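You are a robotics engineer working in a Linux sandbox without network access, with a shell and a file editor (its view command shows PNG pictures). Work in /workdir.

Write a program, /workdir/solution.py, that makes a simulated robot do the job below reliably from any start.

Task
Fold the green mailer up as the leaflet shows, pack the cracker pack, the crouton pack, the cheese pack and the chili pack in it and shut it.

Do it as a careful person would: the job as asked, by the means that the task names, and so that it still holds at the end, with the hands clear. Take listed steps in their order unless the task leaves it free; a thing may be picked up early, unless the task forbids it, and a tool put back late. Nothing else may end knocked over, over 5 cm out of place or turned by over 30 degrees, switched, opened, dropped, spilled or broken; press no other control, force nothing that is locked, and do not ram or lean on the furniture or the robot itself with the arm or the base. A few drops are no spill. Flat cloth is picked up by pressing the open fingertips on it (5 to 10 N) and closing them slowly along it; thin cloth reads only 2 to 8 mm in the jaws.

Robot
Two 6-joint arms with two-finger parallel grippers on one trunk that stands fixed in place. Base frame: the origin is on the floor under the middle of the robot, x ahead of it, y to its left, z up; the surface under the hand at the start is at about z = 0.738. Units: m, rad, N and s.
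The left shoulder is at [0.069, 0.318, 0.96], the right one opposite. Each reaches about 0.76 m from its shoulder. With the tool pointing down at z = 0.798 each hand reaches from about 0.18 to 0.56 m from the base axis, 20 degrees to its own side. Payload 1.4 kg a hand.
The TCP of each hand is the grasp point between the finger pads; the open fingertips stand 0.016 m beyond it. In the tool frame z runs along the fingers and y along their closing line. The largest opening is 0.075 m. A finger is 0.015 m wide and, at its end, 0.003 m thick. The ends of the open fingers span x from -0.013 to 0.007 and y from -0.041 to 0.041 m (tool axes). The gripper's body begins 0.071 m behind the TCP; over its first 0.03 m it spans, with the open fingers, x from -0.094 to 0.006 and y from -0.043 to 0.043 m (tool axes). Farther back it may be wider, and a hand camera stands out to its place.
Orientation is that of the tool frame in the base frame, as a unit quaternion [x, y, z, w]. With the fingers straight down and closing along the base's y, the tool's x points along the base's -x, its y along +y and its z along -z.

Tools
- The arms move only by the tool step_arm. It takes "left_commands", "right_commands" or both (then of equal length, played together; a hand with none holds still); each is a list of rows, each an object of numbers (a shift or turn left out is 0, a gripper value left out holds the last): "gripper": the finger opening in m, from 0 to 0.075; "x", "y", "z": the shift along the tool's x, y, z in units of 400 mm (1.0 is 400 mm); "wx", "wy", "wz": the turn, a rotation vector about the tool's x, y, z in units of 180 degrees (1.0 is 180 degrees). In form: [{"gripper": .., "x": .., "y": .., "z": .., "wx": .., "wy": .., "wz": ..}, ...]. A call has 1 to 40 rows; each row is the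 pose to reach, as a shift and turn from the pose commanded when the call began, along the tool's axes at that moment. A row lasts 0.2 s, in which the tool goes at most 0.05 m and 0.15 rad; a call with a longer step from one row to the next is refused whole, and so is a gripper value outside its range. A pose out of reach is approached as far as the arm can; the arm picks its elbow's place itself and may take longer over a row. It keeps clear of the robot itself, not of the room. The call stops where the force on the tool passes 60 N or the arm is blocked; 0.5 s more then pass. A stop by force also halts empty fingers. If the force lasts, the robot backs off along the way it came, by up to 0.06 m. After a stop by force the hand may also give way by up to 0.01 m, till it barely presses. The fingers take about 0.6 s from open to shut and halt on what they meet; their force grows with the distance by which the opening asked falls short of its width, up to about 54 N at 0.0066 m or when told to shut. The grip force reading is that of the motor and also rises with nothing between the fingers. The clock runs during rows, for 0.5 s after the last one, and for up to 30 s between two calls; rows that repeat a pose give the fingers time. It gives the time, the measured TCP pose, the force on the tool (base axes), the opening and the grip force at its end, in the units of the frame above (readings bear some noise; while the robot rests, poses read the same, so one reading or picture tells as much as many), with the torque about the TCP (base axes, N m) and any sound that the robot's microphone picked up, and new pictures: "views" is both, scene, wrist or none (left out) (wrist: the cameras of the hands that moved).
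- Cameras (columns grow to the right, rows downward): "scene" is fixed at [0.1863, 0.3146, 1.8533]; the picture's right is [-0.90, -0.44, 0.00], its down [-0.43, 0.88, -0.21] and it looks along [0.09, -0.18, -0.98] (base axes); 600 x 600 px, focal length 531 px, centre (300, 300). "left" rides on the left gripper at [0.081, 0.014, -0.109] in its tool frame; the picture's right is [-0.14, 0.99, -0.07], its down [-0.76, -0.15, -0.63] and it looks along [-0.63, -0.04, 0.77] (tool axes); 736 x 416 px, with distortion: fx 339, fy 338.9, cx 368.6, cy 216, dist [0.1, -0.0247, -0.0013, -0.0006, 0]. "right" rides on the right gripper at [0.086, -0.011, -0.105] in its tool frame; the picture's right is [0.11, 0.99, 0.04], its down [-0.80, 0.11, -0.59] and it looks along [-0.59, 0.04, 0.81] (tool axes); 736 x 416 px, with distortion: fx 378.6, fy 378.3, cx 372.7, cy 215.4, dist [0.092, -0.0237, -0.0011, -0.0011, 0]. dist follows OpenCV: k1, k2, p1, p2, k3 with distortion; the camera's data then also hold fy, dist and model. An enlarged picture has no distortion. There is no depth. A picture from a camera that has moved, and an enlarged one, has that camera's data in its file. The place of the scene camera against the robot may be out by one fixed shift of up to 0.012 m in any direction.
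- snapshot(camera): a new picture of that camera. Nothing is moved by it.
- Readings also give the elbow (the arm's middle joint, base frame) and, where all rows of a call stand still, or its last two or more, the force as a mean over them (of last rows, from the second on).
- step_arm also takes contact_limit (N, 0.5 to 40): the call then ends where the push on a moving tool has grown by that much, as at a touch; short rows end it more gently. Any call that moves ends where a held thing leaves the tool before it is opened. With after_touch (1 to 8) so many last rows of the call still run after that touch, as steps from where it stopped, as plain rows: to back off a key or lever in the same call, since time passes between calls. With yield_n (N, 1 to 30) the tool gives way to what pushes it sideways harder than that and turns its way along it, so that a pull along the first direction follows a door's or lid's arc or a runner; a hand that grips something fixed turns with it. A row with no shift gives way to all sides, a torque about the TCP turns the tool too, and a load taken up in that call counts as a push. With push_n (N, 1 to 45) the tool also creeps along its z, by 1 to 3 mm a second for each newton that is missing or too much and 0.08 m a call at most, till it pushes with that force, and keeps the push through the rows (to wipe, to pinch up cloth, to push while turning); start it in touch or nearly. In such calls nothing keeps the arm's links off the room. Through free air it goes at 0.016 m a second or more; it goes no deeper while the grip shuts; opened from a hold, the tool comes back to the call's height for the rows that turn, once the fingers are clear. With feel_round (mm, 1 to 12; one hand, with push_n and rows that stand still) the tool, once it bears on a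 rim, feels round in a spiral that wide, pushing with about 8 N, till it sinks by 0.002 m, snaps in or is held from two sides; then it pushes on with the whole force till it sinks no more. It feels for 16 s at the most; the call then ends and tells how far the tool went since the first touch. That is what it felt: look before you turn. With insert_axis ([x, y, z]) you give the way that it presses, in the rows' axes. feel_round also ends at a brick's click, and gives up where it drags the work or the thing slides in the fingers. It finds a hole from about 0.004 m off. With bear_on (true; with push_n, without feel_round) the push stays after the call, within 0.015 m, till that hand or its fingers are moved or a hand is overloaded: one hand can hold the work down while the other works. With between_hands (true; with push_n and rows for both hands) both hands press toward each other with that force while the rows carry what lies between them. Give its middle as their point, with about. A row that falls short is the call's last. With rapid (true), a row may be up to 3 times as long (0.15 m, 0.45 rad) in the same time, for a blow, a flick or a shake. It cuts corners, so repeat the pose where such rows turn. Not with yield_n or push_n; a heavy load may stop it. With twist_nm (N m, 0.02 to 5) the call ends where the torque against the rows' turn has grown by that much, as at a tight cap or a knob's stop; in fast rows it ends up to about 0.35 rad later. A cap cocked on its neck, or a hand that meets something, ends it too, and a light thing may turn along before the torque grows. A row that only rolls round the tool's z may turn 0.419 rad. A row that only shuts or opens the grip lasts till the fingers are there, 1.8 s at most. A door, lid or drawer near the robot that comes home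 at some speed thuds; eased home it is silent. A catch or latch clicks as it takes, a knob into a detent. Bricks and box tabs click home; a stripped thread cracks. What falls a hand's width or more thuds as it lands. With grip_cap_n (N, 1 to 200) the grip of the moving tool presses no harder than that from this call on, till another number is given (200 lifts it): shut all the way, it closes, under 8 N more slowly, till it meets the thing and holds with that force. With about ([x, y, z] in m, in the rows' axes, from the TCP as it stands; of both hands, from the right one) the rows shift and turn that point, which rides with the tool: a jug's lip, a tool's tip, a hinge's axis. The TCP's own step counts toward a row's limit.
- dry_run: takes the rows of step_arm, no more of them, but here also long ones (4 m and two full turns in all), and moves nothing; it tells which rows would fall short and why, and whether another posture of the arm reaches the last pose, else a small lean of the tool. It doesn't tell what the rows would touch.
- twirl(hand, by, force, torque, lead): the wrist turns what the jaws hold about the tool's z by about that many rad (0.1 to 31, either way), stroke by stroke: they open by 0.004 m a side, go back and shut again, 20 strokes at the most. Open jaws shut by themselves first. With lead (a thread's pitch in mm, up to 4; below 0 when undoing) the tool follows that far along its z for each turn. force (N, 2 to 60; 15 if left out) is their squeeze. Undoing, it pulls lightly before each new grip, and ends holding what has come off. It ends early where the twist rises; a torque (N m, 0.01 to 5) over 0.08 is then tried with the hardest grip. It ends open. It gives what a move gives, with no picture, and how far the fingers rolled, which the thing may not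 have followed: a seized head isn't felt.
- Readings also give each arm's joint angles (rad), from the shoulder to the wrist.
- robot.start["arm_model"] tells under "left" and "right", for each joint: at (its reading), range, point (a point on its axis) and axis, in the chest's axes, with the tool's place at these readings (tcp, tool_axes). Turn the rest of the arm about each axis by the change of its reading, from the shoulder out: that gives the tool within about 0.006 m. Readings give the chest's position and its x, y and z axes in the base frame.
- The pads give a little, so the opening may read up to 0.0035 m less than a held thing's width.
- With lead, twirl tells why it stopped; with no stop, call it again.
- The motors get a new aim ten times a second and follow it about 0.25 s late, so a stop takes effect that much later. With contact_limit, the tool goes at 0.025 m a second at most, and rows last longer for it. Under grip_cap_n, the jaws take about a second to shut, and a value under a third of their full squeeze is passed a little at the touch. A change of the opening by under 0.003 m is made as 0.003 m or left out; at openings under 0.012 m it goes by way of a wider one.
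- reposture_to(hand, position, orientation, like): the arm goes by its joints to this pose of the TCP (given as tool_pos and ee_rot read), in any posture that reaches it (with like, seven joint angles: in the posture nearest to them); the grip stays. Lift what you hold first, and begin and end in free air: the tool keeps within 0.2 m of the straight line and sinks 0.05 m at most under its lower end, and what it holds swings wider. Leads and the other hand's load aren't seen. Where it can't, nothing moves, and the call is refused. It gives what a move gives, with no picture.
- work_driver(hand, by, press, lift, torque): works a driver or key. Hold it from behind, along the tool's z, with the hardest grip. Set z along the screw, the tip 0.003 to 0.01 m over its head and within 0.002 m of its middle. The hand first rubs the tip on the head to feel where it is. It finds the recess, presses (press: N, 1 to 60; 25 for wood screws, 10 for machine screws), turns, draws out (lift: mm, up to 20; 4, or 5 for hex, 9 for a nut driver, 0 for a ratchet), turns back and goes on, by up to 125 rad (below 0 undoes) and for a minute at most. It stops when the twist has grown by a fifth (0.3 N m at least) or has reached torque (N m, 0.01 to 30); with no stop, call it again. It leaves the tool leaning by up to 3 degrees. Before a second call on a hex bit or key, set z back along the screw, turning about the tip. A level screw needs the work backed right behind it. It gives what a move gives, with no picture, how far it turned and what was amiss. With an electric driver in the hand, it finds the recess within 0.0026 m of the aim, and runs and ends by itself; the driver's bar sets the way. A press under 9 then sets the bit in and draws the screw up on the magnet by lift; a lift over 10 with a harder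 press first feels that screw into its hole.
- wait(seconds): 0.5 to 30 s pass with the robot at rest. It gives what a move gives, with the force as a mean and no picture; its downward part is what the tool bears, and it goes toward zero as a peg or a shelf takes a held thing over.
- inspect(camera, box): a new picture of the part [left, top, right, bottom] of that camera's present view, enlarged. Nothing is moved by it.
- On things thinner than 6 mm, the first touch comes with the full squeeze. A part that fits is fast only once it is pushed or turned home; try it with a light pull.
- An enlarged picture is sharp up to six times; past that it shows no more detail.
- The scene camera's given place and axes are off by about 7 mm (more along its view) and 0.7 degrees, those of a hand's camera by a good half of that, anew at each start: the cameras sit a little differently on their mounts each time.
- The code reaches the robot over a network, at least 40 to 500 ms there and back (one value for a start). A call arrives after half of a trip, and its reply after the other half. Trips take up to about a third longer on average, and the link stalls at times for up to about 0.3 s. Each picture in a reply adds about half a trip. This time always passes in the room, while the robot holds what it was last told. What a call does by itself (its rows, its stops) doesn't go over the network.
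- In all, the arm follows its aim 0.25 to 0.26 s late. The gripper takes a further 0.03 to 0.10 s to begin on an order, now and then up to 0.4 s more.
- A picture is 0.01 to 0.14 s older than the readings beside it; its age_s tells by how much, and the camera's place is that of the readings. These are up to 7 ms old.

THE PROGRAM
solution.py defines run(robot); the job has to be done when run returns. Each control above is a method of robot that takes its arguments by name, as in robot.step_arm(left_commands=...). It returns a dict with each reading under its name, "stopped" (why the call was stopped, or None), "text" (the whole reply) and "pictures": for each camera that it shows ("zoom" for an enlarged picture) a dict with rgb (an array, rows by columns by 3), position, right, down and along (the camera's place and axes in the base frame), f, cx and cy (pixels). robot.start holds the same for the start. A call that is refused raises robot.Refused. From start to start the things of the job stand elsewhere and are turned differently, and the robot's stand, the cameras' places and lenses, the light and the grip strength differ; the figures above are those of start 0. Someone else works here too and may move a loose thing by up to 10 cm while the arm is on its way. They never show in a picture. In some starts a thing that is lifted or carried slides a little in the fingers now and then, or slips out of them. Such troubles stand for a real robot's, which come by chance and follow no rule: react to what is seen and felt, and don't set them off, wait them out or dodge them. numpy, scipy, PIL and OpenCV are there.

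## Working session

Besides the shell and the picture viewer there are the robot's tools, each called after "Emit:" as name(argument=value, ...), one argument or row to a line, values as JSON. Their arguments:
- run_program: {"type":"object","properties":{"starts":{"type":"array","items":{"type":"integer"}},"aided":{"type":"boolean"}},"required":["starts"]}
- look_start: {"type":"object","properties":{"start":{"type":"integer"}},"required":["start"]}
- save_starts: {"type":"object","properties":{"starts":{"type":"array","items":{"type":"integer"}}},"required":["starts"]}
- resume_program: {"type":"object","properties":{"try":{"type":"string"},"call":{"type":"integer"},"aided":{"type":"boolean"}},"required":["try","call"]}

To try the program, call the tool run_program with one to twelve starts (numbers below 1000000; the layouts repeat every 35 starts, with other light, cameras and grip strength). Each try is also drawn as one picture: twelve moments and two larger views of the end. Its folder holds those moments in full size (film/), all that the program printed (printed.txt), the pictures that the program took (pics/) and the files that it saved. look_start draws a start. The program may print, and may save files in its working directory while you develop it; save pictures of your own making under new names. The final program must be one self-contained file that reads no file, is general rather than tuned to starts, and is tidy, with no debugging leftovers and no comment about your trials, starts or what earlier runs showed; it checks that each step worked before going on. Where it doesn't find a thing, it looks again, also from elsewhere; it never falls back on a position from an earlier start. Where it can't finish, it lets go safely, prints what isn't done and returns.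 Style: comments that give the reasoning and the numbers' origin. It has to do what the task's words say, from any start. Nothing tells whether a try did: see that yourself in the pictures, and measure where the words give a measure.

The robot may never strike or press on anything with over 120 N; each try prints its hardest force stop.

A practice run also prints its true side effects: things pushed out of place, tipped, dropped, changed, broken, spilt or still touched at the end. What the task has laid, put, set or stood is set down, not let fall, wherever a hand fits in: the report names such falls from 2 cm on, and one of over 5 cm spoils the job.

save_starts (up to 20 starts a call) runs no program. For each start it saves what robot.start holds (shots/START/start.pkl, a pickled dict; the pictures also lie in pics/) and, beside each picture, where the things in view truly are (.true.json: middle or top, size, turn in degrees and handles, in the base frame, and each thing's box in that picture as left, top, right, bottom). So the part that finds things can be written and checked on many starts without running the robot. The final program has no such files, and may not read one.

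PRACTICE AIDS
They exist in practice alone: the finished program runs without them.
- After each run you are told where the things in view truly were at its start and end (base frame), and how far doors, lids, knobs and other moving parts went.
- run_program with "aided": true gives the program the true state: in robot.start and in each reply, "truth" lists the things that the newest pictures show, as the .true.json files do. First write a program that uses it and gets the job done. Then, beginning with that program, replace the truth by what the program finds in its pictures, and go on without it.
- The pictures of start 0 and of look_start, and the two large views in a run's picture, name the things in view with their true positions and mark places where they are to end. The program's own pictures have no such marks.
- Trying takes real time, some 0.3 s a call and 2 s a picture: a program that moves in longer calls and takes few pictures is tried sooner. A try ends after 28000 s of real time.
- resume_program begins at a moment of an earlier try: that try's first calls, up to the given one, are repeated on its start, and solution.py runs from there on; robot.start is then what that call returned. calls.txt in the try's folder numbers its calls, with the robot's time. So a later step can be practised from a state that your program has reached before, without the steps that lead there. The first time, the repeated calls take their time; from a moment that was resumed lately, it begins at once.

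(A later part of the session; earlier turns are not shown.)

```bash
cd /workdir && cat src/c_setup.py
```

```text
# ---------------------------------------------------------------- getting ready

CAMERA = np.array([83.0, 0.0, -123.0])           # of a hand: tool axes, from the tip
SIGHT = 30.0       # the angle from the fingers' line at which it sees best between them
NOMINAL_TABLE = 738.0
WORK_X = 395       # of the middle of the floor: there the arms have most room for every fold
CHEST = 160        # how far the robot's chest reaches ahead
LEAST_X = 338      # any nearer, a hand hardly fits between the chest and the flat front wall
PACK_GRIP = 1.5    # ample for a thin carton of a few grams, which 10 N would crush
# The ways to hold a pack, the best first: how far the hand leans to its camera's side, and
# whether it grips the ends. Leaning farther, the camera or the fingers' slope meets the table.
ANY_HOLD = tuple(product((20, 10, 30, 0, 38, -15, 45, -28), (False, True)))


def plan_pushes(blank, goal, table, barred):
    """A few pushes on its edges that bring the flat blank to the goal: (point, way, poses).

    A fingertip slides on the board as easily as the board on the table, so it can't be dragged.
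    Pushed slowly, its middle (60 mm toward the lid) goes along the force, and it turns by the
    force's lever over the square of its radius of gyration (150 mm). Places are complex here."""
    def pose_of(thing):
        return complex(*thing.at(0, 60, 0)[:2]), np.exp(1j * np.radians(thing["yaw"]))

    def miss(place, spin):
        cramped = np.maximum(min(LEAST_X, goal["x"]) - (place - 60j * spin).real, 0)
        return np.hypot(abs(place - end), 170 * np.angle(spin / end_spin)) + 4 * cramped

    edges = [(233.8, 180), (233.8 + 50j, 180), (205 + 59.5j, -90), (205 - 59.5j, 90),
             (159.5 + 95j, 180), (159.5 - 95j, 180), (30 - 126.4j, 90), (85 - 126.4j, 90),
             (146 + 205j, 180), (87.7 + 278j, 180), (45 + 309.6j, -90)]
    edges += [(-np.conj(point), 180 - normal) for point, normal in edges]
    points, ways = np.array([(point - 60j, np.exp(1j * np.radians(normal + slant)))
                             for point, normal in edges for slant in (-14, 0, 14)
                             if all(abs(point - complex(*bar[:2])) > 1 for bar in barred)]).T[..., None]
    curl = (np.conj(points) * ways).imag / 150 ** 2 + 1e-9
    spins = np.exp(1j * curl * np.r_[0:40:8, 40:161:15] / abs(ways + 1j * curl * points))
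    shifts = ways * (spins - 1) / (1j * curl)
    hull = cv2.convexHull(np.float32(CORNERS[:, :2]))[:, 0] @ (1, 1j) - 60j
    ahead = np.exp(-1j * np.radians(table.yaw))
    (end, end_spin), start = pose_of(goal), pose_of(blank)
    # It may come up to the leaflet, as closely as the map tells, or stay as near as it is.
    limit = max(table.leaflet + CELL, ((start[0] + start[1] * hull) * ahead).real.max() + 1)
    beam, best = [(*start, [])], (miss(*start), [])
    for depth in range(1, 7):
        place, spin = np.array([state[:2] for state in beam]).T[..., None, None]
        place, spin = place + spin * shifts, spin * spins
        finger = place + spin * (points - 12 * ways)
        depth_of = (finger * ahead).real
        allowed = ((finger.real > CHEST + 70) & (depth_of < table.leaflet - 60)
                   & ((place * ahead).real > table.edge + 70)
                   & (((place[..., None] + spin[..., None] * hull) * ahead).real.max(-1) < limit))
        # All through a push, one arm reaches the finger's place, either on the table or off it.
        allowed = np.any([np.logical_and.accumulate(
            allowed & ground & (abs(abs(finger - shoulder) - 392) < 182), -1)
            for shoulder in (60 + 300j, 60 - 300j)
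            for ground in (depth_of > table.edge + 15, depth_of < table.edge - 35)], 0)
        misses = np.where(allowed, miss(place, spin), np.inf)
        misses[..., 0] = np.inf
        order = np.argsort(misses, None)[:np.isfinite(misses).sum()]
        if not len(order):
            break
        kinds = (np.round(place / 20) + 1000 * np.round(np.angle(spin) / 0.1)).flat[order]
        kept = order[np.sort(np.unique(kinds, return_index=True)[1])[:150]]
        beam = [(place[b, k, n], spin[b, k, n], beam[b][2] + [(k, place[b, k, :n + 1], spin[b, k, :n + 1])])
                for b, k, n in zip(*np.unravel_index(kept, misses.shape))]
        # One more push has to gain 7 mm, and a miss of 8 mm is as good as none.
        best = min(best, (max(miss(*beam[0][:2]), 8) + 7 * depth, beam[0][2]), key=lambda plan: plan[0])
    return [(np.array([points[k, 0].real, points[k, 0].imag + 60, 0]),
             np.array([ways[k, 0].real, ways[k, 0].imag, 0]),
             [blank.but(dict(x=p.real, y=p.imag, yaw=np.angle(s, deg=True)))
              for p, s in zip(places - 60j * turns, turns)]) for k, places, turns in best[1]]


class Bench:
    """The robot at its table: looking, calibrating, and moving the blank and the packs about."""

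    def __init__(self, robot):
        self.rig = Rig(robot)
        self.arms = self.rig.arms
        self.mailer = Mailer(x=400, z=NOMINAL_TABLE, yaw=-90)    # only where to look at first
        self.table, self.batches, self.packs = None, [], []
        self.goal = None               # the flat blank as it is to lie for folding
        self.load = None               # the hand that holds a pack, and the aim it took it up at

    def outlook(self, side, target=None, y=None):
        """The hand's place out of the way, from which its camera looks at the target."""
        target = self.mailer.at(0, 0, 30) if target is None else target
        camera = np.array([190.0, -265.0 * side if y is None else y, self.mailer["z"] + 310])
        ray = target - camera
        lean = np.clip(np.degrees(np.arctan2(np.hypot(*ray[:2]), -ray[2])) - SIGHT, 8, 60)
        axes = rz(np.clip(heading(ray), -80, 80)) @ ry(-lean) @ downward(180)
        return Aim(camera - axes @ CAMERA, axes, grip=75, swing=True, pace=40)

    def withdraw(self, target=None, sides=(LEFT, RIGHT)):
        self.rig.move({side: [self.outlook(side, target)] * 2 for side in sides})
        for side in sides:
            self.rig.anchor(side)

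    def lookout(self, side, bearing):
        """A high place from which the hand's camera sweeps the table at a bearing outward."""
        axes = rz(-side * bearing) @ downward(180)
        tip = self.arms[side].shoulder - 215 * axes[:, 0] + 20 * UP
        return Aim(tip, axes, grip=75, swing=True, pace=40)

    def locate_blank(self):
        """Finds the flat blank anew, with whichever camera shows it."""
        for side, bearing in ((0, 0), (LEFT, -35), (RIGHT, -35), (LEFT, 15), (RIGHT, 15)):
            if side:
                self.rig.move({side: [self.lookout(side, bearing)], -side: [self.lookout(-side, 15)]})
            view = self.rig.view(side) if side else self.rig.overview()
            blank = find_blank(view, self.mailer["z"])
            if blank:
                self.mailer = blank.fitted([view], STANCE)
                return
        raise Trouble("the flat mailer is nowhere to be seen")

    def sighting_places(self, side, count):
        """Places from which the hand's camera sees the blank, in postures far apart."""
        arm, dice, aims = self.arms[side], np.random.default_rng(len(self.batches)), []
        bearing = heading(self.mailer.at(0, 0, 0) - arm.shoulder)
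        for lean, tilt, roll, x, y, reach in dice.uniform((-10, -45, -95, -50, 0, 250),
                                                          (40, 45, 95, 50, 90, 420), (600, 6)):
            axes = rz(bearing) @ ry(-lean) @ rx(tilt) @ downward(180 + roll)
            ray = axes @ (-sin(SIGHT), 0, cos(SIGHT))
            camera = self.mailer.at(x, y, 0) - reach * ray
            aim = Aim(camera - axes @ CAMERA, axes, grip=75, swing=True, pace=40)
            wrist = aim.tip - axes @ WRIST_TO_TIP
            # Well over the table, and clear of the leaflet, the robot's chest and the other arm.
            if (ray[2] < -0.62 and aim.tip[2] > self.mailer["z"] + 90 and arm.margin(aim) > 0.1
                    and all(200 < p[0] < 580 and side * p[1] < 190 for p in (aim.tip, camera, wrist))):
                aims.append(aim)
        postures = np.array([arm.command(aim) for aim in aims]) * (2, 2, 1.5, 1.5, 1.5, 0.7)
        chosen = [0]
        while len(chosen) < count:
            chosen.append(np.linalg.norm(postures[:, None] - postures[chosen], axis=-1).min(1).argmax())
        return [aims[i] for i in sorted(chosen, key=lambda i: postures[i, 5])]

    def calibrate(self, count):
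        """Learns both arms' errors from pictures of the flat blank, which it also locates."""
        for _ in range(3):
            views = []
            for side in (LEFT, RIGHT):
                self.rig.go(-side, self.lookout(-side, 45))
                for aim in self.sighting_places(side, count) + [self.outlook(side)]:
                    self.rig.go(side, aim, aim)
                    views.append(self.rig.view(side))
            self.rig.go(RIGHT, self.lookout(RIGHT, 15))
            # The fits are made twice: the second starts so near that it can't go astray.
            for _ in range(2):
                sightings = [(view, sight_blank(view, self.mailer)) for view in views]
                batch = [(view, *seen) for view, seen in sightings if seen]
                if batch:
                    self.mailer = calibrate(list(self.arms.values()), self.batches + [batch])
            batch = [(view, place, axes) for view, place, axes in batch
                     if np.linalg.norm(self.mailer.local(view.position + view.axes @ place)) < 4]
            # They disagree if someone has moved the blank meanwhile.
            if len(batch) >= 0.8 * len(views):
                self.batches.append(batch)
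                return views
            self.locate_blank()
        raise Trouble("the hands' cameras don't agree on where the mailer lies")

    def survey(self):
        """Calibrates the arms and maps the table."""
        self.rig.move({side: [self.lookout(side, 15)] for side in self.arms})
        for side in self.arms:
            self.rig.anchor(side)
        self.locate_blank()
        self.table = Table(self.calibrate(7) + self.sweep(), self.mailer)
        self.packs = self.table.packs
        self.take_stock()

    def sweep(self):
        """Views of the whole table."""
        views = []
        for bearings in ((55, -45), (15, -10), (-25, 25)):
            self.rig.move({side: [self.lookout(side, bearing)] * 2
                           for side, bearing in zip((LEFT, RIGHT), bearings)})
            views += [self.rig.view(side) for side in self.arms]
        self.withdraw(np.array([550, 0, self.mailer["z"]]))
        return views + [self.rig.view(side) for side in self.arms] + [self.rig.overview()]

    # ------------------------------------------------------------ laying the blank out

    def workplace(self):
        """Where the blank is best folded: between the arms, its lid away from them."""
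        table, options = self.table, []
        for x in range(300, 530, 5):
            for y in range(-60, 61, 10):
                for yaw in range(-125, -54, 5):
                    blank = self.mailer.but(dict(x=x, y=y, yaw=yaw))
                    ahead = blank.at(0, 0, 0) @ table.ahead + CORNERS @ (table.ahead @ blank.axes)
                    # The blank keeps off the leaflet and the chest, and its walls lie on the
                    # table where they are held down.
                    gap = table.leaflet - ahead.max()
                    lacks = [-gap, (12 - gap) / 10, (LEAST_X - x) / 2]
                    lacks += [table.edge - blank.at(side * a, b, 0) @ table.ahead
                              for side in (LEFT, RIGHT) for a, b in ((0, -122), (100, -80), (235, 0))]
                    options.append((20 * np.maximum(lacks, 0).sum() + abs(x - WORK_X) + 1.5 * abs(y)
                                    + 6 * abs(yaw + 90), len(options), blank))
        return min(options)[2]

    def nudge_blank(self, point, way, poses):
        """Pushes the blank's edge at this point with a fingertip, so that it takes the poses."""
        def path(side, bearing, lean):
            aims = []
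            for pose, back in [(poses[0], 16)] + [(pose, 3) for pose in poses]:
                tip = pose.at(*(point - back * way))
                tip -= 12 * UP * (tip @ self.table.ahead < self.table.edge - 15)   # an overhang droops
                out = heading(tip - self.arms[side].shoulder)
                axes = rz(out) @ ry(-lean) @ rz(-out) @ pose.axes @ downward(heading(way) + bearing)
                aims.append(Aim(tip, axes, pose.axes @ way * 1.2 * bool(aims) - 2 * UP, pace=9))
            arm, body = self.arms[side], np.vstack(hand_shape(0, 0)[2:])
            nearest = min((aim.tip + body @ aim.axes.T)[:, 0].min() for aim in aims)
            room = min(arm.margin(*aims), (nearest - CHEST - 10) / 150, 0.15)
            digging = max(abs(arm.digging(aim, poses[0].axes @ way)) for aim in (aims[0], aims[-1]))
            return min(room, 5 * room) - 0.3 * digging ** 2 - abs(lean) / 600, side, aims

        # Any side of the fingers may lead but their sloping one, which would ride up.
        _, side, aims = max((path(side, bearing, lean) for side in self.arms for lean in range(-20, 21, 10)
                             for bearing in (90, -90, 45, -45, 0)), key=lambda option: option[0])
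        self.rig.go(-side, self.lookout(-side, 15))
        self.come_down(side, aims[0], aims[0])
        # Where the table comes sooner than expected, the fingers would bear on it too hard.
        early = max(self.arms[side].place()[0][2] - aims[0].tip[2] - 1.5, 0)
        aims = [aim.shifted(early * UP) for aim in aims]
        # Friction holds the tip back by 20 mm or so; it catches up as it is eased off the table.
        self.rig.go(side, *aims, aims[-1].shifted(9 * UP, pace=1.2))
        self.lift_off(side, 70 * UP)

    def come_down(self, side, *aims, height=90):
        """Brings the hand over the first aim, where the fingers take their opening, and on."""
        self.rig.go(side, aims[0].shifted(height * UP, force=0 * UP, swing=True, pace=40))
        self.rig.go(side, *[aims[0].shifted(10 * UP, force=0 * UP, pace=25)] * 2)
        self.rig.settle(side)
        return self.rig.go(side, *aims)

    def lift_off(self, side, by):
        """Takes the force off where the hand stands, so that it flicks nothing, and leaves."""
        arm = self.arms[side]
        eased = Aim(*arm.place(), grip=arm.aim.grip, pace=10)
        self.rig.go(side, eased, eased.shifted(by * 0.2), eased.shifted(by, pace=30))

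    def find_again(self):
        """Updates the flat blank's pose."""
        self.withdraw(self.mailer.at(0, 40, 0))
        views = [self.rig.view(side) for side in self.arms]
        guesses = [self.mailer] + [find_blank(view, self.mailer["z"]) for view in views]
        self.mailer = min((guess.fitted(views, STANCE) for guess in guesses if guess),
                          key=lambda blank: blank.mismatch(views))

    def lay_out(self):
        """Clears the workplace of packs and slides the blank there."""
        self.goal, barred = self.workplace(), []
        for _ in range(20):
            before, pushes = self.mailer, plan_pushes(self.mailer, self.goal, self.table, barred)
            if self.clear_way([pose for push in pushes for pose in push[2]] + [self.goal],
                              pushes[0][2] if pushes else [self.mailer]):
                self.find_again()
            elif pushes and len(barred) < 4:
                point, _, poses = pushes[0]
                self.nudge_blank(*pushes[0])
                self.find_again()
                # A push that comes to nothing isn't tried again.
                gone, meant = (np.linalg.norm(pose.at(*point) - before.at(*point))
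                               for pose in (self.mailer, poses[-1]))
                if gone < meant / 4:
                    barred.append(point)
            else:
                break
        self.calibrate(5)

    # ------------------------------------------------------------ handling the packs

    def in_tray(self, pack):
        x, y, _ = self.mailer.local(pack.at(0, 0, 0))
        return self.mailer["front wall"] > 0 and abs(x) < 110 and abs(y) < 70

    def grasps(self, pack, side, holds):
        """The aims for the best of these holds that the hand can take, its tips 5 mm off the ground.

        The jaws open 75 mm, so they clear the ends of a pack of up to 67."""
        def possible(aim):
            tips = [aim.tip + end * (aim.grip / 2 + 2) * aim.axes[:, 1] for end in (-1, 1)]
            return (self.arms[side].margin(aim, aim.shifted(60 * UP)) > 0.1
                    and (aim.tip + aim.axes @ CAMERA)[0] > CHEST + 40
                    and not any(self.mailer.in_way_of(aim.shifted(up * UP)) for up in (0, 40, 80))
                    and not any(other.covers(tip, 3) for tip in tips
                                for other in self.packs if other is not pack))

        for lean, endwise in holds:
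            opening = min(pack["length" if endwise else "width"] + 12, 75) if self.in_tray(pack) else 75
            aims = [pack.aim((0, 0, 5 + BOARD * self.in_tray(pack)),
                             rz(end + 90 * endwise) @ ry(lean) @ downward(0), grip=opening)
                    for end in (0, 180) if pack["length"] < 67 or not endwise or len(holds) == 1]
            if any(map(possible, aims)):
                return list(filter(possible, aims))
        return []

    def nearer_arm(self, pack):
        return LEFT if pack["y"] > 0 else RIGHT

    def reach_for(self, side, tip, **more):
        """An aim at this point with the fingers as steep as the arm's reach lets them be."""
        arm = self.arms[side]
        for lean in range(10, 66, 5):
            aim = Aim(tip, rz(heading(tip - arm.shoulder)) @ ry(-lean) @ downward(180 + side * 80), **more)
            if arm.margin(aim) > 0.05:
                break
        return aim

    def sight_pack(self, pack, side):
        """Updates the pack from the hand's present view; False if that doesn't show it."""
        others = [other for other in self.packs if other is not pack]
        found = packs_in(self.rig.view(side), pack["z"], [other for other in others if other["stowed"]])
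        found = [seen for seen in found if distance(seen, pack) < 160
                 and all(distance(seen, other) > 35 for other in others if not other["stowed"])]
        if found:
            seen = min(found, key=lambda seen: distance(seen, pack))
            # One that is partly hidden seems smaller, and may seem turned.
            if pack["whole"] and (pack["length"] > seen["length"] + 6 or pack["width"] > seen["width"] + 5):
                seen = dict(x=seen["x"], y=seen["y"], yaw=pack["yaw"] + wrap(
                    seen["yaw"] - pack["yaw"], 90 if seen["length"] < pack["width"] + 8 else 180))
            pack.update(seen, whole=pack["whole"] or seen["whole"])
        return bool(found)

    def stray_packs(self, known):
        """Searches the whole table for packs other than the known ones."""
        return [seen for seen in Table(self.sweep(), self.mailer).packs
                if distance(seen, self.mailer) > 85 and all(distance(seen, pack) > 45 for pack in known)]

    def approach(self, pack, side, holds):
        """Looks at the pack from over it, or else from farther off. False if it isn't seen."""
        if self.arms[-side].aim.tip[2] < pack["z"] + 150:
            self.withdraw(sides=[-side])
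        grasps = self.grasps(pack, side, holds) or self.grasps(pack, side, ANY_HOLD)
        # From a hand that leans far to its camera's side, the pack's top shows only its gloss.
        for aim in [aim for aim in grasps if aim.axes[2, 0] > -sin(25)] + [
                self.reach_for(side, pack.at(0, 0, PACK_HEIGHT), grip=75)]:
            over = aim.shifted(aim.axes @ (22, 0, -85))
            while self.mailer.in_way_of(over.shifted(-15 * UP)) or over.tip[2] < pack["z"] + 60:
                over = over.shifted(15 * UP)
            self.rig.go(side, replace(over, swing=True), over)
            if self.sight_pack(pack, side):
                return True
        self.withdraw(pack.at(0, 0, 0), [side])
        return self.sight_pack(pack, side)

    def shove(self, pack, side):
        """Slides a pack that can't be gripped where it lies toward free table in easy reach."""
        arm, options = self.arms[side], []
        for bearing in range(0, 360, 30):
            # The leaning fingers are laid over its edge, which they hook.
            way = pack.axes @ rz(bearing)[:, 0]
            rim = min(np.array([pack["length"], pack["width"]]) / 2 / np.abs(way @ pack.axes + 1e-6)[:2])
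            hook = pack.at(0, 0, PACK_HEIGHT - 6) - (rim + 14) * way
            aims = [self.reach_for(side, hook + 30 * UP, swing=True, pace=20),
                    self.reach_for(side, hook, force=-1.5 * UP, pace=6),
                    self.reach_for(side, hook + 90 * way, force=way - 1.5 * UP, pace=8)]
            spots = pack.at(0, 0, 0) + np.outer((25, 50, 75), way)
            lacks = [45 - self.table.clearance([self.mailer], spots), 50 - self.table.room(spots)]
            lacks += [2 * (95 - np.linalg.norm(spots - other.at(0, 0, 0), axis=1))
                      for other in self.packs if other is not pack]
            cost = (np.linalg.norm((spots[-1] - arm.shoulder)[:2] - (360, 0))
                    + 2 * np.maximum(lacks, 0).sum() + 1000 * max(-arm.margin(*aims), 0)
                    + 500 * sum(map(self.mailer.in_way_of, aims)))
            options.append((cost, bearing, aims))
        self.rig.go(side, *min(options)[2])
        self.lift_off(side, 70 * UP)

    def clasp(self, side, span):
        """Closes the jaws on a pack of about this span; tells whether they found it.

        They move by 3 mm at the least, which may add 10 N whatever their cap. So they open and
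        close in turn, 1 mm farther each time, till they feel the pack. Asked to close by 4.5 mm,
        they make two such steps or one of 4 mm, so they never go more than 6."""
        def jaws(opening):
            self.rig.go(side, *[replace(arm.aim, grip=opening)] * 3, grip_cap_n=PACK_GRIP + 0.5)

        arm, size, felt = self.arms[side], min(span + 4, 69), 0
        while size > span - 10:
            jaws(size + 6)
            jaws(arm.width - (4.5 if arm.width > size + 5.5 else 3))
            if arm.squeeze + felt > PACK_GRIP:      # a soft pack gives way, so two strokes count
                return True
            size, felt = min(size - 0.1, arm.width - 1), min(arm.squeeze, PACK_GRIP / 2)
        return False

    def holds(self, side):
        return self.arms[side].squeeze > PACK_GRIP / 3

    def pick(self, pack, holds=ANY_HOLD):
        """Takes the pack up; returns the hand's side, and its aim in the pack's own frame."""
        for _ in range(16):
            side, before = self.nearer_arm(pack), copy(pack)
            arm = self.arms[side]
            if not self.approach(pack, side, holds):
                strays = self.stray_packs([other for other in self.packs if other is not pack])
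                if not strays:
                    raise Trouble("a pack is no longer to be seen")
                found = min(strays, key=lambda seen: distance(seen, pack))
                pack.update({name: found[name] for name in STANCE})
                continue
            if distance(pack, before) > 15 or abs(wrap(pack["yaw"] - before["yaw"], 180)) > 15:
                continue
            grasps = self.grasps(pack, side, holds)
            if not grasps:
                if self.grasps(pack, side, ANY_HOLD):
                    self.set_aside(pack, [self.mailer])
                elif self.in_tray(pack):
                    break
                else:
                    self.shove(pack, side)
                continue
            grasp = max(grasps, key=lambda aim: np.trace(aim.axes.T @ arm.aim.axes))
            hold = Aim(pack.local(grasp.tip), pack.axes.T @ grasp.axes)
            self.rig.go(side, grasp.shifted(60 * UP, swing=True), *[grasp.shifted(24 * UP, pace=20)] * 2)
            self.rig.settle(side)
            self.rig.go(side, replace(grasp, pace=10), grasp)
            # A finger that has come down on the pack stands 12 mm too high. One that bears on the
            # ground is eased, or its friction would be taken for the pack.
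            lag = arm.place()[0][2] - grasp.tip[2]
            if 2 < lag < 8:
                self.rig.go(side, grasp.shifted(lag * UP))
            if lag < 8 and self.clasp(side, np.abs(hold.axes[:2, 1]) @ (pack["length"], pack["width"])):
                self.load, arm.lost_at = (side, arm.aim), None
                if self.carry(pack, side, arm.aim.shifted(15 * UP, pace=15)) and self.holds(side):
                    return side, hold
            self.load = None
            self.rig.go(side, *[replace(arm.aim, grip=grasp.grip)] * 2, grasp.shifted(45 * UP))
        raise Trouble("a pack won't be picked up")

    def carry(self, pack, side, *aims):
        """Leads the held pack along. False if it slips out; it is then to be sought there.

        So light a grip may read as none, so the robot must have noticed the loss, too."""
        arm = self.arms[side]
        self.rig.go(side, *[replace(aim, grip=arm.aim.grip) for aim in aims])
        if arm.lost_at is not None and not self.holds(side):
            pack["x"], pack["y"], _ = arm.lost_at
            self.load = None
        return self.load is not None

    def set_down(self, side, aim, opening, height=8):
        """Lowers the held pack toward this aim till it bears on something, and lets go.

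        A free hand lags by up to 3 mm; 5 mm of lag are about 1 N more on the pack."""
        arm = self.arms[side]
        for up in range(height, -9, -4):
            self.rig.go(side, aim.shifted(up * UP, grip=arm.aim.grip, pace=12))
            if arm.place()[0][2] > arm.aim.tip[2] + 5:
                break
        self.rig.go(side, arm.aim.shifted(3 * UP, grip=opening))
        self.load = None
        self.rig.go(side, arm.aim, arm.aim.shifted(32 * UP, pace=10))

    def set_aside(self, pack, route):
        """Moves the pack to free table in easy reach, well off these poses of the mailer."""
        side, hold = self.pick(pack)
        arm, grid = self.arms[side], self.table.grid
        reach = np.linalg.norm((grid - arm.shoulder)[..., :2], axis=-1)
        lacks = [(120 - self.table.clearance(route, grid)) / 2, 60 - self.table.room(grid),
                 reach - 500, 290 - reach, 320 - grid[..., 0]]
        lacks += [110 - np.linalg.norm(grid - other.at(0, 0, 0), axis=-1)
                  for other in self.packs if other is not pack]
        remote = np.linalg.norm(grid[..., :2] - (420, -330 * side), axis=-1)
        spots = grid.reshape(-1, 3)[np.argsort(40 * np.maximum(lacks, 0).sum(0) + remote, None)]
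        # It is carried over the other packs, and over the tray's walls if it lay near them.
        height = 85 if self.mailer["front wall"] and distance(pack, self.mailer) < 200 else 35
        for spot, roll in product(spots[:3000], (0, 40, -40, 80, -80)):
            pack.update(x=spot[0], y=spot[1],
                        yaw=heading(arm.shoulder - spot) + roll - heading(hold.axes[:, 0]))
            aim = pack.aim(hold.tip, hold.axes)
            if arm.margin(aim, aim.shifted(90 * UP)) > 0.15:
                break
        pack["moves"] += 1
        if self.carry(pack, side, self.load[1].shifted(height * UP),
                      aim.shifted(height * UP, swing=True, pace=25), aim.shifted(20 * UP)):
            self.set_down(side, aim, 75)
        self.rig.go(side, aim.shifted(90 * UP, grip=75))

    def take_stock(self):
        """Looks at each pack from near, which tells its size and that it is one."""
        for _ in range(3):
            for pack in [pack for pack in self.packs if not pack["sure"]]:
                side = self.nearer_arm(pack)
                for _ in range(3):
                    pack["sure"] = self.approach(pack, side, ANY_HOLD)
                    if pack["whole"] or not pack["sure"]:
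                        break
                self.withdraw(sides=[side])
            self.packs = [pack for pack in self.packs if pack["sure"]]
            if len(self.packs) == 4:
                return
            self.packs += self.stray_packs(self.packs)
        raise Trouble("there aren't four packs to be seen")

    def clear_way(self, route, next_poses):
        """Sets the packs that lie near the blank's next poses aside, off all its route.

        Tells whether there were any."""
        near = [pack for pack in self.packs
                if pack["moves"] < 3 and self.table.clearance(next_poses, pack.at(0, 0, 0)) < 75]
        for pack in sorted(near, key=lambda pack: pack["x"]):
            self.set_aside(pack, route)
        return bool(near)
```

```bash
cd /workdir && cat src/a_core.py; cat dev/hook.py; cat dev/full.py; cat tmp/pk.py
```

```text
"""Folds the green mailer, packs the four packs in it and shuts it.

Lengths are in mm, forces in N and angles in degrees (joint angles in rad).
"""
import re
from contextlib import suppress
from copy import copy
from dataclasses import dataclass, replace
from functools import partial
from itertools import product

import cv2
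import numpy as np
from scipy.optimize import least_squares
from scipy.spatial.transform import Rotation

LEFT, RIGHT = -1, 1                    # sides, as the sign of the mailer's X
SIDE_NAME = {LEFT: "left", RIGHT: "right"}
UP = np.array([0.0, 0.0, 1.0])


class Trouble(Exception):
    """A step can't be brought to its end."""


def turn(vector):
    """Rotation matrix of a rotation vector in rad."""
    return cv2.Rodrigues(np.array(vector, float))[0]


def turn_of(matrix):
    """Rotation vector in rad of a rotation matrix."""
    return Rotation.from_matrix(matrix).as_rotvec()


def rx(angle):
    return turn([np.radians(angle), 0, 0])


def ry(angle):
    return turn([0, np.radians(angle), 0])


def rz(angle):
    return turn([0, 0, np.radians(angle)])


def cos(angle):
    return np.cos(np.radians(angle))


def sin(angle):
    return np.sin(np.radians(angle))


def heading(vector):
    return np.degrees(np.arctan2(vector[1], vector[0]))


def wrap(angle, period=360):
    return (angle + period / 2) % period - period / 2


def downward(camera_heading):
    """Tool axes with the fingers straight down and the camera's side at this heading."""
    return rz(camera_heading) @ np.diag([1.0, -1.0, -1.0])


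# ---------------------------------------------------------------- the arms

# Link lengths and joint ranges as in robot.start["arm_model"], the ranges less 2 degrees.
SHOULDER_OUT, UPPER_ARM, FOREARM, WRIST_LINK, ELBOW_BEND = 20.0, 264.0, 252.3, 74.0, 0.2402
WRIST_TO_TIP = np.array([44.0, 0.0, 182.2])
TCP_TO_TIP = np.array([0.0, 0.0, 16.0])
RAIL = np.array([6.0, 0.0, -87.0])     # the edge of the rail that the fingers run on, from the tip
JOINT_LOW = np.array([-2.5, -1.536, 0.33, -1.536, -1.536, -2.059])
JOINT_HIGH = np.array([2.5, 2.059, 3.054, 1.536, 1.536, 2.059])
# The joints act as springs toward their command (N mm per rad: motor torque over lag), so
# a force at the fingertips is made by commanding the joints that much past where they are.
JOINT_SPRING = np.array([78.0, 75.0, 75.0, 10.5, 10.5, 10.5]) * 1000
# What the readings leave out, with its likely size: the joints' zeros, their flex per metre
# of lever under the hand's weight, and the shift and turn of the shoulder and of the camera.
ERROR_SIZE = np.repeat([0.035, 0.035, 0.03, 0.03, 5.0, 0.012, 3.0, 0.008], 3)


def hand_shape(opening, margin):
    """Corners of the two fingers, their rail, the wrist and the camera: tool axes, from the tip."""
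    def solid(*cuts):
        return np.array([(x, y, z + margin) for z, left, right, near, far in cuts
                         for x in (left - margin, right + margin)
                         for y in (near - margin, far + margin)])

    inner = opening / 2
    finger = solid((0, -5, 6, inner, inner + 3), (-70, -93, 6, inner, inner + 23),
                   (-87, -93, 6, inner, inner + 23))
    return (finger, finger * (1, -1, 1), solid((-87, -97, 6, -43, 43), (-104, -97, 6, -43, 43)),
            solid((-104, -73, -15, -29, 29), (-150, -104, 16, -60, 60), (-250, -104, 16, -60, 60)),
            solid((-105, 65, 100, -20, 20), (-140, 65, 100, -20, 20)))


@dataclass
class Aim:
    """Where the middle of the fingertips shall be, and the force they shall exert there."""
    tip: np.ndarray
    axes: np.ndarray
    force: np.ndarray = (0.0, 0.0, 0.0)
    grip: float = 0.0                  # opening
    pace: float = 30.0                 # travel per row of 0.2 s
    swing: bool = False                # go evenly by the joints, not in a straight line
    at: np.ndarray = (0.0, 0.0, 0.0)   # where on the hand the force acts, if not at the tips

    def shifted(self, by, **changes):
        return replace(self, tip=self.tip + by, **changes)


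class Arm:
    """Kinematics of one arm, both as the readings have it and as it truly stands."""

    def __init__(self, side):
        self.side, self.name = side, SIDE_NAME[side]
        self.shoulder = np.array([60.0, -300.0 * side, 960.0])
        self.error, self.trim = np.zeros(len(ERROR_SIZE)), np.zeros(6)
        self.read = self.width = self.squeeze = None
        self.sent = self.aim = self.adrift = self.lost_at = None

    def chain(self, q, at=(0, 0, 0)):
        """Tip and tool axes as read at joint angles q, and a hand's point's speed per joint."""
        plane = turn([0, 0, q[0]])
        place = self.shoulder + plane[:, 0] * SHOULDER_OUT
        pivots, spindles = [self.shoulder], [UP] + [plane[:, 1]] * 3
        for length, pitch in ((UPPER_ARM, q[1]), (FOREARM, q[1] + q[2] - ELBOW_BEND),
                              (WRIST_LINK, sum(q[1:4]))):
            pivots.append(place)
            place = place + length * (plane[:, 0] * np.sin(pitch) + UP * np.cos(pitch))
        wrist = plane @ turn([0, sum(q[1:4]), 0]) @ turn([q[4], 0, 0])
        axes = wrist @ turn([0, 0, q[5]])
        tip = place + axes @ WRIST_TO_TIP
        spindles += [wrist[:, 0], wrist[:, 2]]
        return tip, axes, np.cross(spindles, tip + axes @ at - np.array(pivots + [place, place]))

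    def solve(self, tip, axes):
        """The inverse of chain. Out of reach, the elbow's angle comes out below its range."""
        wrist = tip - axes @ WRIST_TO_TIP - self.shoulder
        bearing = np.arctan2(wrist[1], wrist[0])
        local = turn([0, 0, -bearing]) @ axes
        pitch = np.arctan2(local[0, 2], local[2, 2]) % (2 * np.pi)
        out = np.hypot(*wrist[:2]) - SHOULDER_OUT - WRIST_LINK * np.sin(pitch)
        up = wrist[2] - WRIST_LINK * np.cos(pitch)
        stretch = (out ** 2 + up ** 2 - UPPER_ARM ** 2 - FOREARM ** 2) / (2 * UPPER_ARM * FOREARM)
        bend = np.arccos(np.clip(stretch, -1, 1))
        lift = np.arctan2(out, up) - np.arctan2(FOREARM * np.sin(bend),
                                                UPPER_ARM + FOREARM * np.cos(bend))
        elbow = bend + ELBOW_BEND
        return np.array([bearing, lift, elbow, pitch - lift - elbow,
                         -np.arcsin(np.clip(local[1, 2], -1, 1)),
                         np.arctan2(local[1, 0], local[1, 1])])

    def slack(self, q):
        """How far the joints truly stand from their readings q."""
        return self.error[:6] - self.error[6:12] * self.chain(q)[2][:, 2] / 1000

    def place(self, q=None):
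        """True tip and tool axes at the readings q (the latest if left out)."""
        q = self.read if q is None else q
        tip, axes, _ = self.chain(q + self.slack(q))
        lean = turn(self.error[15:18])
        return self.shoulder + self.error[12:15] + lean @ (tip - self.shoulder), lean @ axes

    def camera(self, q, position, axes):
        """True place and axes of the hand's camera from those that its picture gives."""
        read_tip, read_axes, _ = self.chain(q)
        tip, tool = self.place(q)
        return (tip + tool @ ((position - read_tip) @ read_axes + self.error[18:21]),
                tool @ turn(self.error[21:24]) @ read_axes.T @ axes)

    def command(self, aim):
        """Joint angles to command for an aim."""
        lean = turn(self.error[15:18])
        q = self.solve(self.shoulder + (aim.tip - self.shoulder - self.error[12:15]) @ lean,
                       lean.T @ aim.axes)
        return (q - self.slack(q - self.error[:6]) + self.trim
                + self.chain(q, aim.at)[2] @ aim.force / JOINT_SPRING)

    def margin(self, *aims):
        """The least room (rad) that these aims leave to the end of a joint's range."""
        q = np.array([self.command(aim) for aim in aims])
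        return min((q - JOINT_LOW).min(), (JOINT_HIGH - q).min())

    def digging(self, aim, way):
        """How much harder the tip bears down for each N that holds it back on this way. As on a
        shovel, friction jams it on the table once this passes 1."""
        speeds = self.chain(self.command(aim))[2]
        force = np.linalg.solve(speeds.T / JOINT_SPRING @ speeds, way)
        return -force[2] / (force @ way)

    def rows_to(self, aim):
        """How many rows the way from the present aim to this one takes."""
        q0, q1 = self.command(self.aim), self.command(aim)
        (tip0, axes0, _), (tip1, axes1, _) = self.chain(q0), self.chain(q1)
        angle = max(np.linalg.norm(turn_of(axes0.T @ axes1)), np.abs(q1 - q0).max() / 1.5)
        return int(max(np.linalg.norm(tip1 - tip0) / aim.pace, angle / 0.12)) + 1

    def between(self, aim, share):
        """The TCP pose to send at this share of the way from the present aim to this one."""
        old = self.aim
        if aim.swing:
            q = (1 - share) * self.command(old) + share * self.command(aim)
        else:
            q = self.command(Aim(old.tip + share * (aim.tip - old.tip),
                                 old.axes @ turn(share * turn_of(old.axes.T @ aim.axes)),
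                                 old.force + share * np.subtract(aim.force, old.force),
                                 at=old.at + share * np.subtract(aim.at, old.at)))
        tip, axes, _ = self.chain(np.clip(q, JOINT_LOW, JOINT_HIGH))
        return tip - axes @ TCP_TO_TIP, axes


class Rig:
    """The robot, moved by aims. Rows are relative, so it keeps count of what it has sent."""

    def __init__(self, robot):
        self.robot = robot
        self.arms = {side: Arm(side) for side in (LEFT, RIGHT)}
        self.clicks = 0
        self.note(robot.start)
        for arm in self.arms.values():
            self.adopt(arm)

    def note(self, reply):
        self.clicks += str(reply.get("heard")).count("click")
        for arm in self.arms.values():
            axes = Rotation.from_quat(reply[arm.name + "_ee_rot"]).as_matrix()
            tip = 1000 * np.array(reply[arm.name + "_tool_pos"]) + axes @ TCP_TO_TIP
            arm.read, arm.width = arm.solve(tip, axes), 1000 * reply[arm.name + "_width"]
            arm.squeeze = reply[arm.name + "_grasp_force"]
        return reply

    @staticmethod
    def adopt(arm, q=None):
        """Takes the joint angles q, or else those at which the arm stands, as its command."""
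        arm.aim = Aim(*arm.place(q), grip=arm.aim.grip if arm.aim else arm.width)
        arm.trim *= 0
        arm.sent, arm.adrift = arm.between(arm.aim, 1), True

    def anchor(self, side):
        """In free air, command the present aim outright, which puts the count right."""
        arm = self.arms[side]
        try:
            if arm.adrift:
                self.note(self.robot.reposture_to(
                    hand=arm.name, position=(arm.sent[0] / 1000).tolist(),
                    orientation=Rotation.from_matrix(arm.sent[1]).as_quat().tolist()))
            arm.adrift = False
        except self.robot.Refused:
            pass

    def restore(self, side):
        """Takes up again the aim, and with it the push, that a stop has wiped out."""
        arm = self.arms[side]
        aims, trim = {hand: [other.aim] for hand, other in self.arms.items()}, arm.trim.copy()
        self.adopt(arm)
        self.anchor(side)
        arm.trim = trim
        self.move(aims)

    def settle(self, side):
        """Friction and weight leave a free hand up to 7 mm off its aim; this trims that out."""
        arm = self.arms[side]
        for _ in range(3):
            if np.linalg.norm(arm.place()[0] - arm.aim.tip) < 1.5:
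                break
            arm.trim = np.clip(arm.command(arm.aim) - arm.read, -0.025, 0.025)
            self.go(side, arm.aim)

    def go(self, side, *aims, **options):
        return self.move({side: aims}, **options)

    def move(self, paths, **options):
        """Leads the hands through their lists of aims, in step. False if they were stopped."""
        arms = [self.arms[side] for side in paths]
        track, stages = [[(*arm.sent, arm.aim.grip) for arm in arms]], [0]
        for i in range(max(map(len, paths.values()))):
            pairs = [(arm, paths[arm.side][min(i, len(paths[arm.side]) - 1)]) for arm in arms]
            for arm, aim in pairs:
                arm.trim *= not aim.swing
            least = max(arm.rows_to(aim) for arm, aim in pairs)
            for count in range(least, 4 * least + 4):
                leg = [[(*arm.between(aim, k / count), aim.grip) for arm, aim in pairs]
                       for k in range(1, count + 1)]
                # A row may go 50 mm and 0.15 rad.
                if all(np.linalg.norm(b[0] - a[0]) < 48 and np.trace(a[1].T @ b[1]) > 2.979
                       for old, new in zip(track[-1:] + leg, leg) for a, b in zip(old, new)):
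                    break
            else:
                raise Trouble("an arm has no smooth way to where it is needed")
            track += leg
            stages += [i] * count
            for arm, aim in pairs:
                arm.aim = replace(aim, swing=False)
        for first in range(1, len(track), 40):
            commands = {}
            for arm, poses in zip(arms, zip(*track[first:first + 40])):
                start, frame = arm.sent
                commands[arm.name + "_commands"] = [
                    dict(zip(("x", "y", "z", "wx", "wy", "wz", "gripper"), map(float, (
                        *(tcp - start) @ frame / 400, *turn_of(frame.T @ axes) / np.pi,
                        np.clip(grip, 0, 75) / 1000)))) for tcp, axes, grip in poses]
                arm.sent = poses[-1][:2]
            reply = self.note(self.robot.step_arm(**commands, **options))
            # After a stop the command is where the arm stands, also that of an arm at rest; after
            # a row that would meet the robot itself, it is about that row.
            short = re.search(r"out of reach[^:]*: rows? (\d+)", reply["text"])
            if short or reply["stopped"]:
                for arm, (tcp, axes, _) in zip(arms, track[first + int(short[1]) - 2 if short else 0]):
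                    self.adopt(arm, short and arm.solve(tcp + axes @ TCP_TO_TIP, axes))
                    self.anchor(arm.side)
                for side in self.arms.keys() - paths.keys() if reply["stopped"] else ():
                    self.restore(side)
                # The robot stops where it loses a thing, or where a panel slides off one finger.
                row = re.search(r"stopped in row (\d+).*left the tool", reply["text"])
                if not row:
                    return False
                for arm in arms:
                    arm.lost_at = arm.place()[0]
                stage = stages[first + int(row[1]) - 1]
                return self.move({side: path[stage:] or path[-1:] for side, path in paths.items()},
                                 **options)
        return True

    def view(self, side):
        arm = self.arms[side]
        return View(self.robot.snapshot(camera=arm.name)["pictures"][arm.name], arm)

    def overview(self):
        return View(self.robot.snapshot(camera="scene")["pictures"]["scene"])


# ---------------- dev hooks
import pickle, base64, zlib, builtins, time, traceback, sys
np.set_printoptions(precision=1,suppress=True,linewidth=200)
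_log=open('log.txt','w')
def log(*a): builtins.print(*a,file=_log,flush=True)
DRY=False
ABBR=lambda n:''.join(w[0] for w in n.split())
class Proxy:
    def __init__(s,r,n=0):
        s.r=r;s.start=r.start;s.Refused=r.Refused;s.n=n;s.T={};s.fresh=[];s.take(r.start)
    def take(s,r):
        s.last=r if 'left_tool_pos' in r else s.last
        t=r.get('truth')
        if t:
            if isinstance(t,dict): t=t.get('things',t)
            for x in t: s.T[x['name']]=x
            s.fresh=[x['name'] for x in t]
    def __getattr__(s,name):
        def f(**k):
            s.n+=1
            try: r=getattr(s.r,name)(**k)
            except s.Refused as e: log('   > REFUSED',s.n,name,str(e)[:150]); raise
            s.take(r)
            if name in('step_arm','reposture_to'):
                for l in r['text'].split('\n'):
                    if l.strip() and not l.startswith(('t:','left_','right_','chest','left joints','right joints','stops so')): log('   >',s.n,l[:130])
            return r
        return f
def truth(job,tag=''):
    T=PX.T;m=job.mailer
    o='%s #%d t=%.0f est(%.1f %.1f %.1f) '%(tag,PX.n,PX.last['t'],m['x'],m['y'],m['yaw'])
    if 'green mailer' in PX.fresh: t=T['green mailer'];o+='d(%.1f %.1f %.1f %.1f) tilt%g '%(t['centre'][0]*1000-m['x'],t['centre'][1]*1000-m['y'],t['foot_top_z'][0]*1000-m['z'],wrap(t['yaw']-m['yaw']),t['tilt'])
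    for n in list(PANELS)[1:]:
        k='green mailer '+n;t=T[k]['now'] if k in PX.fresh else None
        if abs(m[n])>1 or abs(t or 0)>1: o+='%s=%s/%.0f '%(ABBR(n),'?' if t is None else '%.0f'%t,m[n])
    log(o)
def hand(job,side,tag=''):
    a=job.arms[side];p,R=a.place();m=job.mailer
    log('  ',tag,a.name[0],'tip',m.local(p),'off',(p-a.aim.tip)@m.axes,'F',np.array(PX.last[a.name+'_ft_force'])@m.axes,'w %.1f'%a.width)
def zoom(job,P=(0,0,40),size=380):
    if not hasattr(job,'_cam'): job._cam=job.rig.overview()
    v=job._cam;p=job.mailer.at(*P);u=v.pixels(p);h=min(size*v.lens[0,0]/((p-v.position)@v.axes[:,2])/2,299);u=np.clip(u,h,600-h)
    PX.inspect(camera='scene',box=[int(u[0]-h),int(u[1]-h),int(u[0]+h),int(u[1]+h)])
def plain(o):
    if isinstance(o,Thing): return ('T',type(o).__name__,dict(o))
    if isinstance(o,View): return ('O','View',dict(lens=o.lens,position=o.position,axes=o.axes))
    if isinstance(o,(Aim,Arm,Table)): return ('O',type(o).__name__,{k:plain(v) for k,v in vars(o).items() if k!='grid'})
    if isinstance(o,list): return [plain(x) for x in o]
    if isinstance(o,dict): return {k:plain(v) for k,v in o.items()}
    return o
def unplain(o):
    if isinstance(o,tuple) and len(o)==3 and isinstance(o[0],str):
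        c=globals()[o[1]]
        if o[0]=='T': return c(o[2])
        x=c.__new__(c);vars(x).update(unplain(o[2]));return x
    if isinstance(o,list): return [unplain(x) for x in o]
    if isinstance(o,dict): return {k:unplain(v) for k,v in o.items()}
    return o
def check(job,name):
    job.rig.note(job.rig.robot.wait(seconds=.5));job._t=PX.last['t']
    pickle.dump((PX.n,plain({k:v for k,v in vars(job).items() if k not in('rig','batches')})),open('ck_%s.pkl'%name,'wb'));truth(job,'CK '+name)
def begin(robot,cls):
    global PX,CK
    n,d=0,None
    if STATE and robot.start['t']>0:
        g=Rig(robot);C=[(c,)+pickle.loads(zlib.decompress(base64.b64decode(s))) for c,s in STATE]
        CK,n,d=min(C,key=lambda c:abs(c[2].get('_t',robot.start['t'])-robot.start['t'])+sum(abs(unplain(c[2]['arms'])[s].read-g.arms[s].read).sum() for s in g.arms));log('CK',CK,'resumed',n)
    PX=Proxy(robot,n);job=cls(PX)
    if d:
        vars(job).update(unplain(d));job.rig.arms=job.arms;[vars(a).setdefault('trim',np.zeros(6)) for a in job.arms.values()];job.table.grid=table_grid(job.mailer['z']);job.goal=job.goal or job.workplace()
    return job
_move=Rig.move
def _m(self,paths,**o):
    for s,p in paths.items():
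        g=[self.arms[s].margin(a) for a in p]
        if min(g)<0: log('   > LIMIT',PX.n+1,SIDE_NAME[s],np.argmin(g),np.degrees(self.arms[s].command(p[int(np.argmin(g))])),sys._getframe(2).f_code.co_name)
    return _move(self,paths,**o)
Rig.move=_m
def overlay(thing,views,name):
    ims=[]
    for v in views:
        d=thing.draw(v);x=v.rgb[...,::-1].copy();x[(d==1)&(v.mask<.5)&(v.known>0)]=(0,0,255);x[(d==0)&(v.mask>.5)&(v.known>0)]=(255,0,0);ims.append(x)
    H=max(i.shape[0] for i in ims);cv2.imwrite('ov_%03d_%s.jpg'%(PX.n,name),np.hstack([np.pad(i,((0,H-i.shape[0]),(0,0),(0,0))) for i in ims]))
def tablemap(job,goal):
    t=job.table;x=np.dstack([t.top*120]*3).astype(np.uint8)
    x[panel_at(job.mailer.local(t.grid))>=0]=(0,160,0);x[panel_at(goal.local(t.grid))>=0]+=np.uint8((100,0,0))
    a=t.grid@t.ahead;x[(abs(a-t.edge)<3)|(abs(a-t.leaflet)<3)]=(0,255,255)
    for p in job.packs: l=abs(p.local(t.grid));x[(l[...,0]<p['length']/2)&(l[...,1]<p['width']/2)]=(0,0,255)
    cv2.imwrite('map.png',x.transpose(1,0,2)[::-1,::-1])
    log('table yaw',t.yaw,'edge %.0f leaflet %.0f'%(t.edge,t.leaflet),'goal',goal['x'],goal['y'],goal['yaw'],'packs',[np.array([p[k] for k in('x','y','yaw','length','width')]).round() for p in job.packs])
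def run(robot):
    job=begin(robot,Job if 'Job' in globals() else Folder);t=time.time()
    try: main(job)
    except Trouble as e: log('TROUBLE',e)
    except Exception: log(traceback.format_exc()[-700:])
    log('real',round(time.time()-t),'cpu',round(time.process_time()),'MB',__import__('resource').getrusage(0).ru_maxrss//1024)
def trace(job,zooms=(),size=330,P=(0,0,30)):
    """log truth after every move; zoom after moves made by the named functions"""
    mv=Rig.move
    def m(self,paths,**o):
        f=sys._getframe(1);f=f.f_back if f.f_code.co_name in('go','braced') else f
        if f.f_code.co_name=='come_down' and f.f_lineno-f.f_code.co_firstlineno>4: f=f.f_back
        r=mv(self,paths,**o);name=f.f_code.co_name
        if name not in('withdraw','calibrate','come_down','settle','lift_off'):
            s=list(paths)[0];a=job.arms[s];p=a.place()[0];M=job.mailer;T=PX.T
            o='  #%d %s:%d %s tip%s off%s w%.0f '%(PX.n,name,f.f_lineno-f.f_code.co_firstlineno,a.name[0],M.local(p).round().astype(int),((p-a.aim.tip)@M.axes).round().astype(int),a.width)
            o+='F%s '%push(job,s)
            if 'green mailer' in PX.fresh: t=T['green mailer'];d=M.local(np.array(t['centre'])*1000);o+='d(%.0f %.0f %.0f)%s '%(d[0],d[1],wrap(t['yaw']-M['yaw']),' TILT%d'%t['tilt'] if t['tilt'] else '')
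            o+=' '.join('%s=%.0f'%(ABBR(n[13:]),T[n]['now']) for n in sorted(PX.fresh) if abs(T[n].get('now',0))>1)
            log(o.replace('[ ','[').replace('[ ','[').replace('   ',' ').replace('  ',' '))
            if name in zooms: zoom(job,P,size)
        return r
    Rig.move=m
    lk=Folder.measure
    def look(self,*a,**k):
        t=time.process_time();m0=dict(self.mailer);v=lk(self,*a,**k)
        open('lk_%03d.pkz'%PX.n,'wb').write(zlib.compress(pickle.dumps(dict(prior=m0,post=dict(self.mailer),k=k,also=a[1:],T={n:PX.T[n] for n in PX.T},fresh=PX.fresh,views=[dict(lens=x.lens,position=x.position,axes=x.axes,mask=np.float16(x.mask),known=np.uint8(x.known),free=np.uint8(x.free),rgb=cv2.imencode('.jpg',x.rgb,[1,97])[1]) for x in v]))))
        truth(self,'LOOK %.1fs'%(time.process_time()-t));overlay(self.mailer,v,'look');return v
    Folder.measure=look
def push(job,s):
    a=job.arms[s];w=1/np.array([170,500,300,40,45,40.]);return (np.linalg.lstsq(a.chain(a.read,a.aim.at)[2]*w[:,None],w*JOINT_SPRING*(a.command(a.aim)-a.trim-a.read),rcond=None)[0]@job.mailer.axes).round(1)
def peek(job,side,P,size):
    if DRY: return
    v=job.rig.view(side);p=job.mailer.at(*P);u=v.pixels(p);h=size*v.lens[0,0]/((p-v.position)@v.axes[:,2])/2;u=np.clip(u,h,np.array(v.mask.shape[::-1])-h)
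    return job.rig.view(side,[int(u[0]-h),int(u[1]-h),int(u[0]+h),int(u[1]+h)])
def ang(job,*names,z=True):
    if DRY: return
    if z and any('green mailer '+n not in PX.fresh for n in names): zoom(job)
    log('   A',PX.n,*['%s=%.1f%s'%(ABBR(n),PX.T['green mailer '+n]['now'],'' if 'green mailer '+n in PX.fresh else '?') for n in names if 'green mailer '+n in PX.T])
def packs(job,tag=''):
    if DRY: return
    log('   P',PX.n,tag,*['%s%s %.0f t%.0f%s'%(n[:3],job.mailer.local(np.array(t['centre'])*1000).round().astype(int),wrap(t['yaw']-job.mailer['yaw'],180),t.get('tilt',0),'' if n in PX.fresh else '?') for n,t in sorted(PX.T.items()) if n.endswith('pack')])
def main(job):
    if not DRY: trace(job,globals().get('ZOOMS',()))
    S=[('survey',job.survey),('laid',job.lay_out),('beL',partial(job.back_ear,LEFT)),('beR',partial(job.back_ear,RIGHT)),('fw',job.front_wall)]
    S+=[(n+'LR'[s>0],partial(f,s)) for n,f in(('fe',job.front_ear),('ls',job.lift_side)) for s in(LEFT,RIGHT)]
    S+=[('lw',job.left_wall),('tray',job.right_wall),('packed',job.pack_up),('shut',job.shut)]
    first=[n for n,_ in S].index(CK)+1 if CK else 0
    for n,f in S[first:]:
        t=time.time();f();check(job,n);log('REAL',n,round(time.time()-t))
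        if n=='survey': tablemap(job,job.workplace())
        if n=='packed': packs(job)
        if n in(globals().get('LAST'),globals().get('LASTS',{}).get(CK)): break
SEQ={'lid':[46,66,90,90],'tuck flap':[30,90,90]}
import glob,json,sys
exec(''.join(open(f).read() for f in sorted(glob.glob('src/*.py'))))
def load(f):
    j=json.load(open(f[:-4]+'.json'));j=dict(j);j['rgb']=cv2.imread(f)[...,::-1]
    return View(j)
if __name__=='__main__':
    ims=[]
    for n in('066','121','124'):
        v=load('runs/062_start12/pics/%s_left.png'%n)
        logs = np.log(cv2.GaussianBlur(v.rgb.astype(np.float32), (0, 0), 1) + 10);r=logs[..., :2] - logs[..., 1:]
        x=v.rgb[...,::-1].copy();x[v.vivid>0]=(255,0,255);ims.append(x[:200,220:520])
        print(n,'wood',np.median(r[20:100,450:600].reshape(-1,2),0),'top',np.median(r[70:110,330:390].reshape(-1,2),0),'side',np.median(r[35:50,330:390].reshape(-1,2),0),[dict((k,round(float(a))) for k,a in p.items()) for p in packs_in(v,738)])
    cv2.imwrite('tmp/z.png',np.hstack(ims))
```

```bash
cd /workdir && ls runs/098_start85 runs/098_start85/pics | head -120; cat runs/098_start85/pics/055_left.json | head -50
```

```text
runs/098_start85:
calls.txt
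film
film.png
log.txt
pics
printed.txt
solution.py

runs/098_start85/pics:
000_left.json
000_left.png
000_right.json
000_right.png
000_scene.json
000_scene.png
004_scene.json
004_scene.png
008_left.json
008_left.png
010_left.json
010_left.png
013_left.json
013_left.png
015_left.json
015_left.png
018_left.json
018_left.png
020_left.json
020_left.png
023_left.json
023_left.png
025_left.json
025_left.png
030_right.json
030_right.png
032_right.json
032_right.png
035_right.json
035_right.png
038_right.json
038_right.png
040_right.json
040_right.png
043_right.json
043_right.png
045_right.json
045_right.png
048_right.json
048_right.png
052_left.json
052_left.png
053_right.json
053_right.png
055_left.json
055_left.png
056_right.json
056_right.png
059_left.json
059_left.png
060_right.json
060_right.png
063_left.json
063_left.png
064_right.json
064_right.png
065_scene.json
065_scene.png
067_left.json
067_left.png
071_right.json
071_right.png
075_right.json
075_right.png
079_left.json
079_left.png
080_right.json
080_right.png
082_left.json
082_left.png
083_right.json
083_right.png
086_left.json
086_left.png
087_right.json
087_right.png
089_left.json
089_left.png
090_right.json
090_right.png
091_scene.json
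091_scene.png
093_right.json
093_right.png
096_right.json
096_right.png
099_left.json
099_left.png
100_right.json
100_right.png
103_left.json
103_left.png
104_right.json
104_right.png
106_left.json
106_left.png
107_right.json
107_right.png
110_left.json
110_left.png
111_right.json
111_right.png
112_scene.json
112_scene.png
114_left.json
114_left.png
116_left.json
116_left.png
119_left.json
119_left.png
{"position": [0.1893, 0.3413, 1.0986], "right": [-0.1204, 0.9898, 0.0759], "down": [0.7391, 0.0384, 0.6726], "along": [0.6627, 0.1371, -0.7361], "f": 363.8, "cx": 352.0, "cy": 204.1, "fy": 365.0, "dist": [0.0501, -0.0064, -0.0012, 0.0001, 0], "model": "radial", "age_s": 0.119}
```

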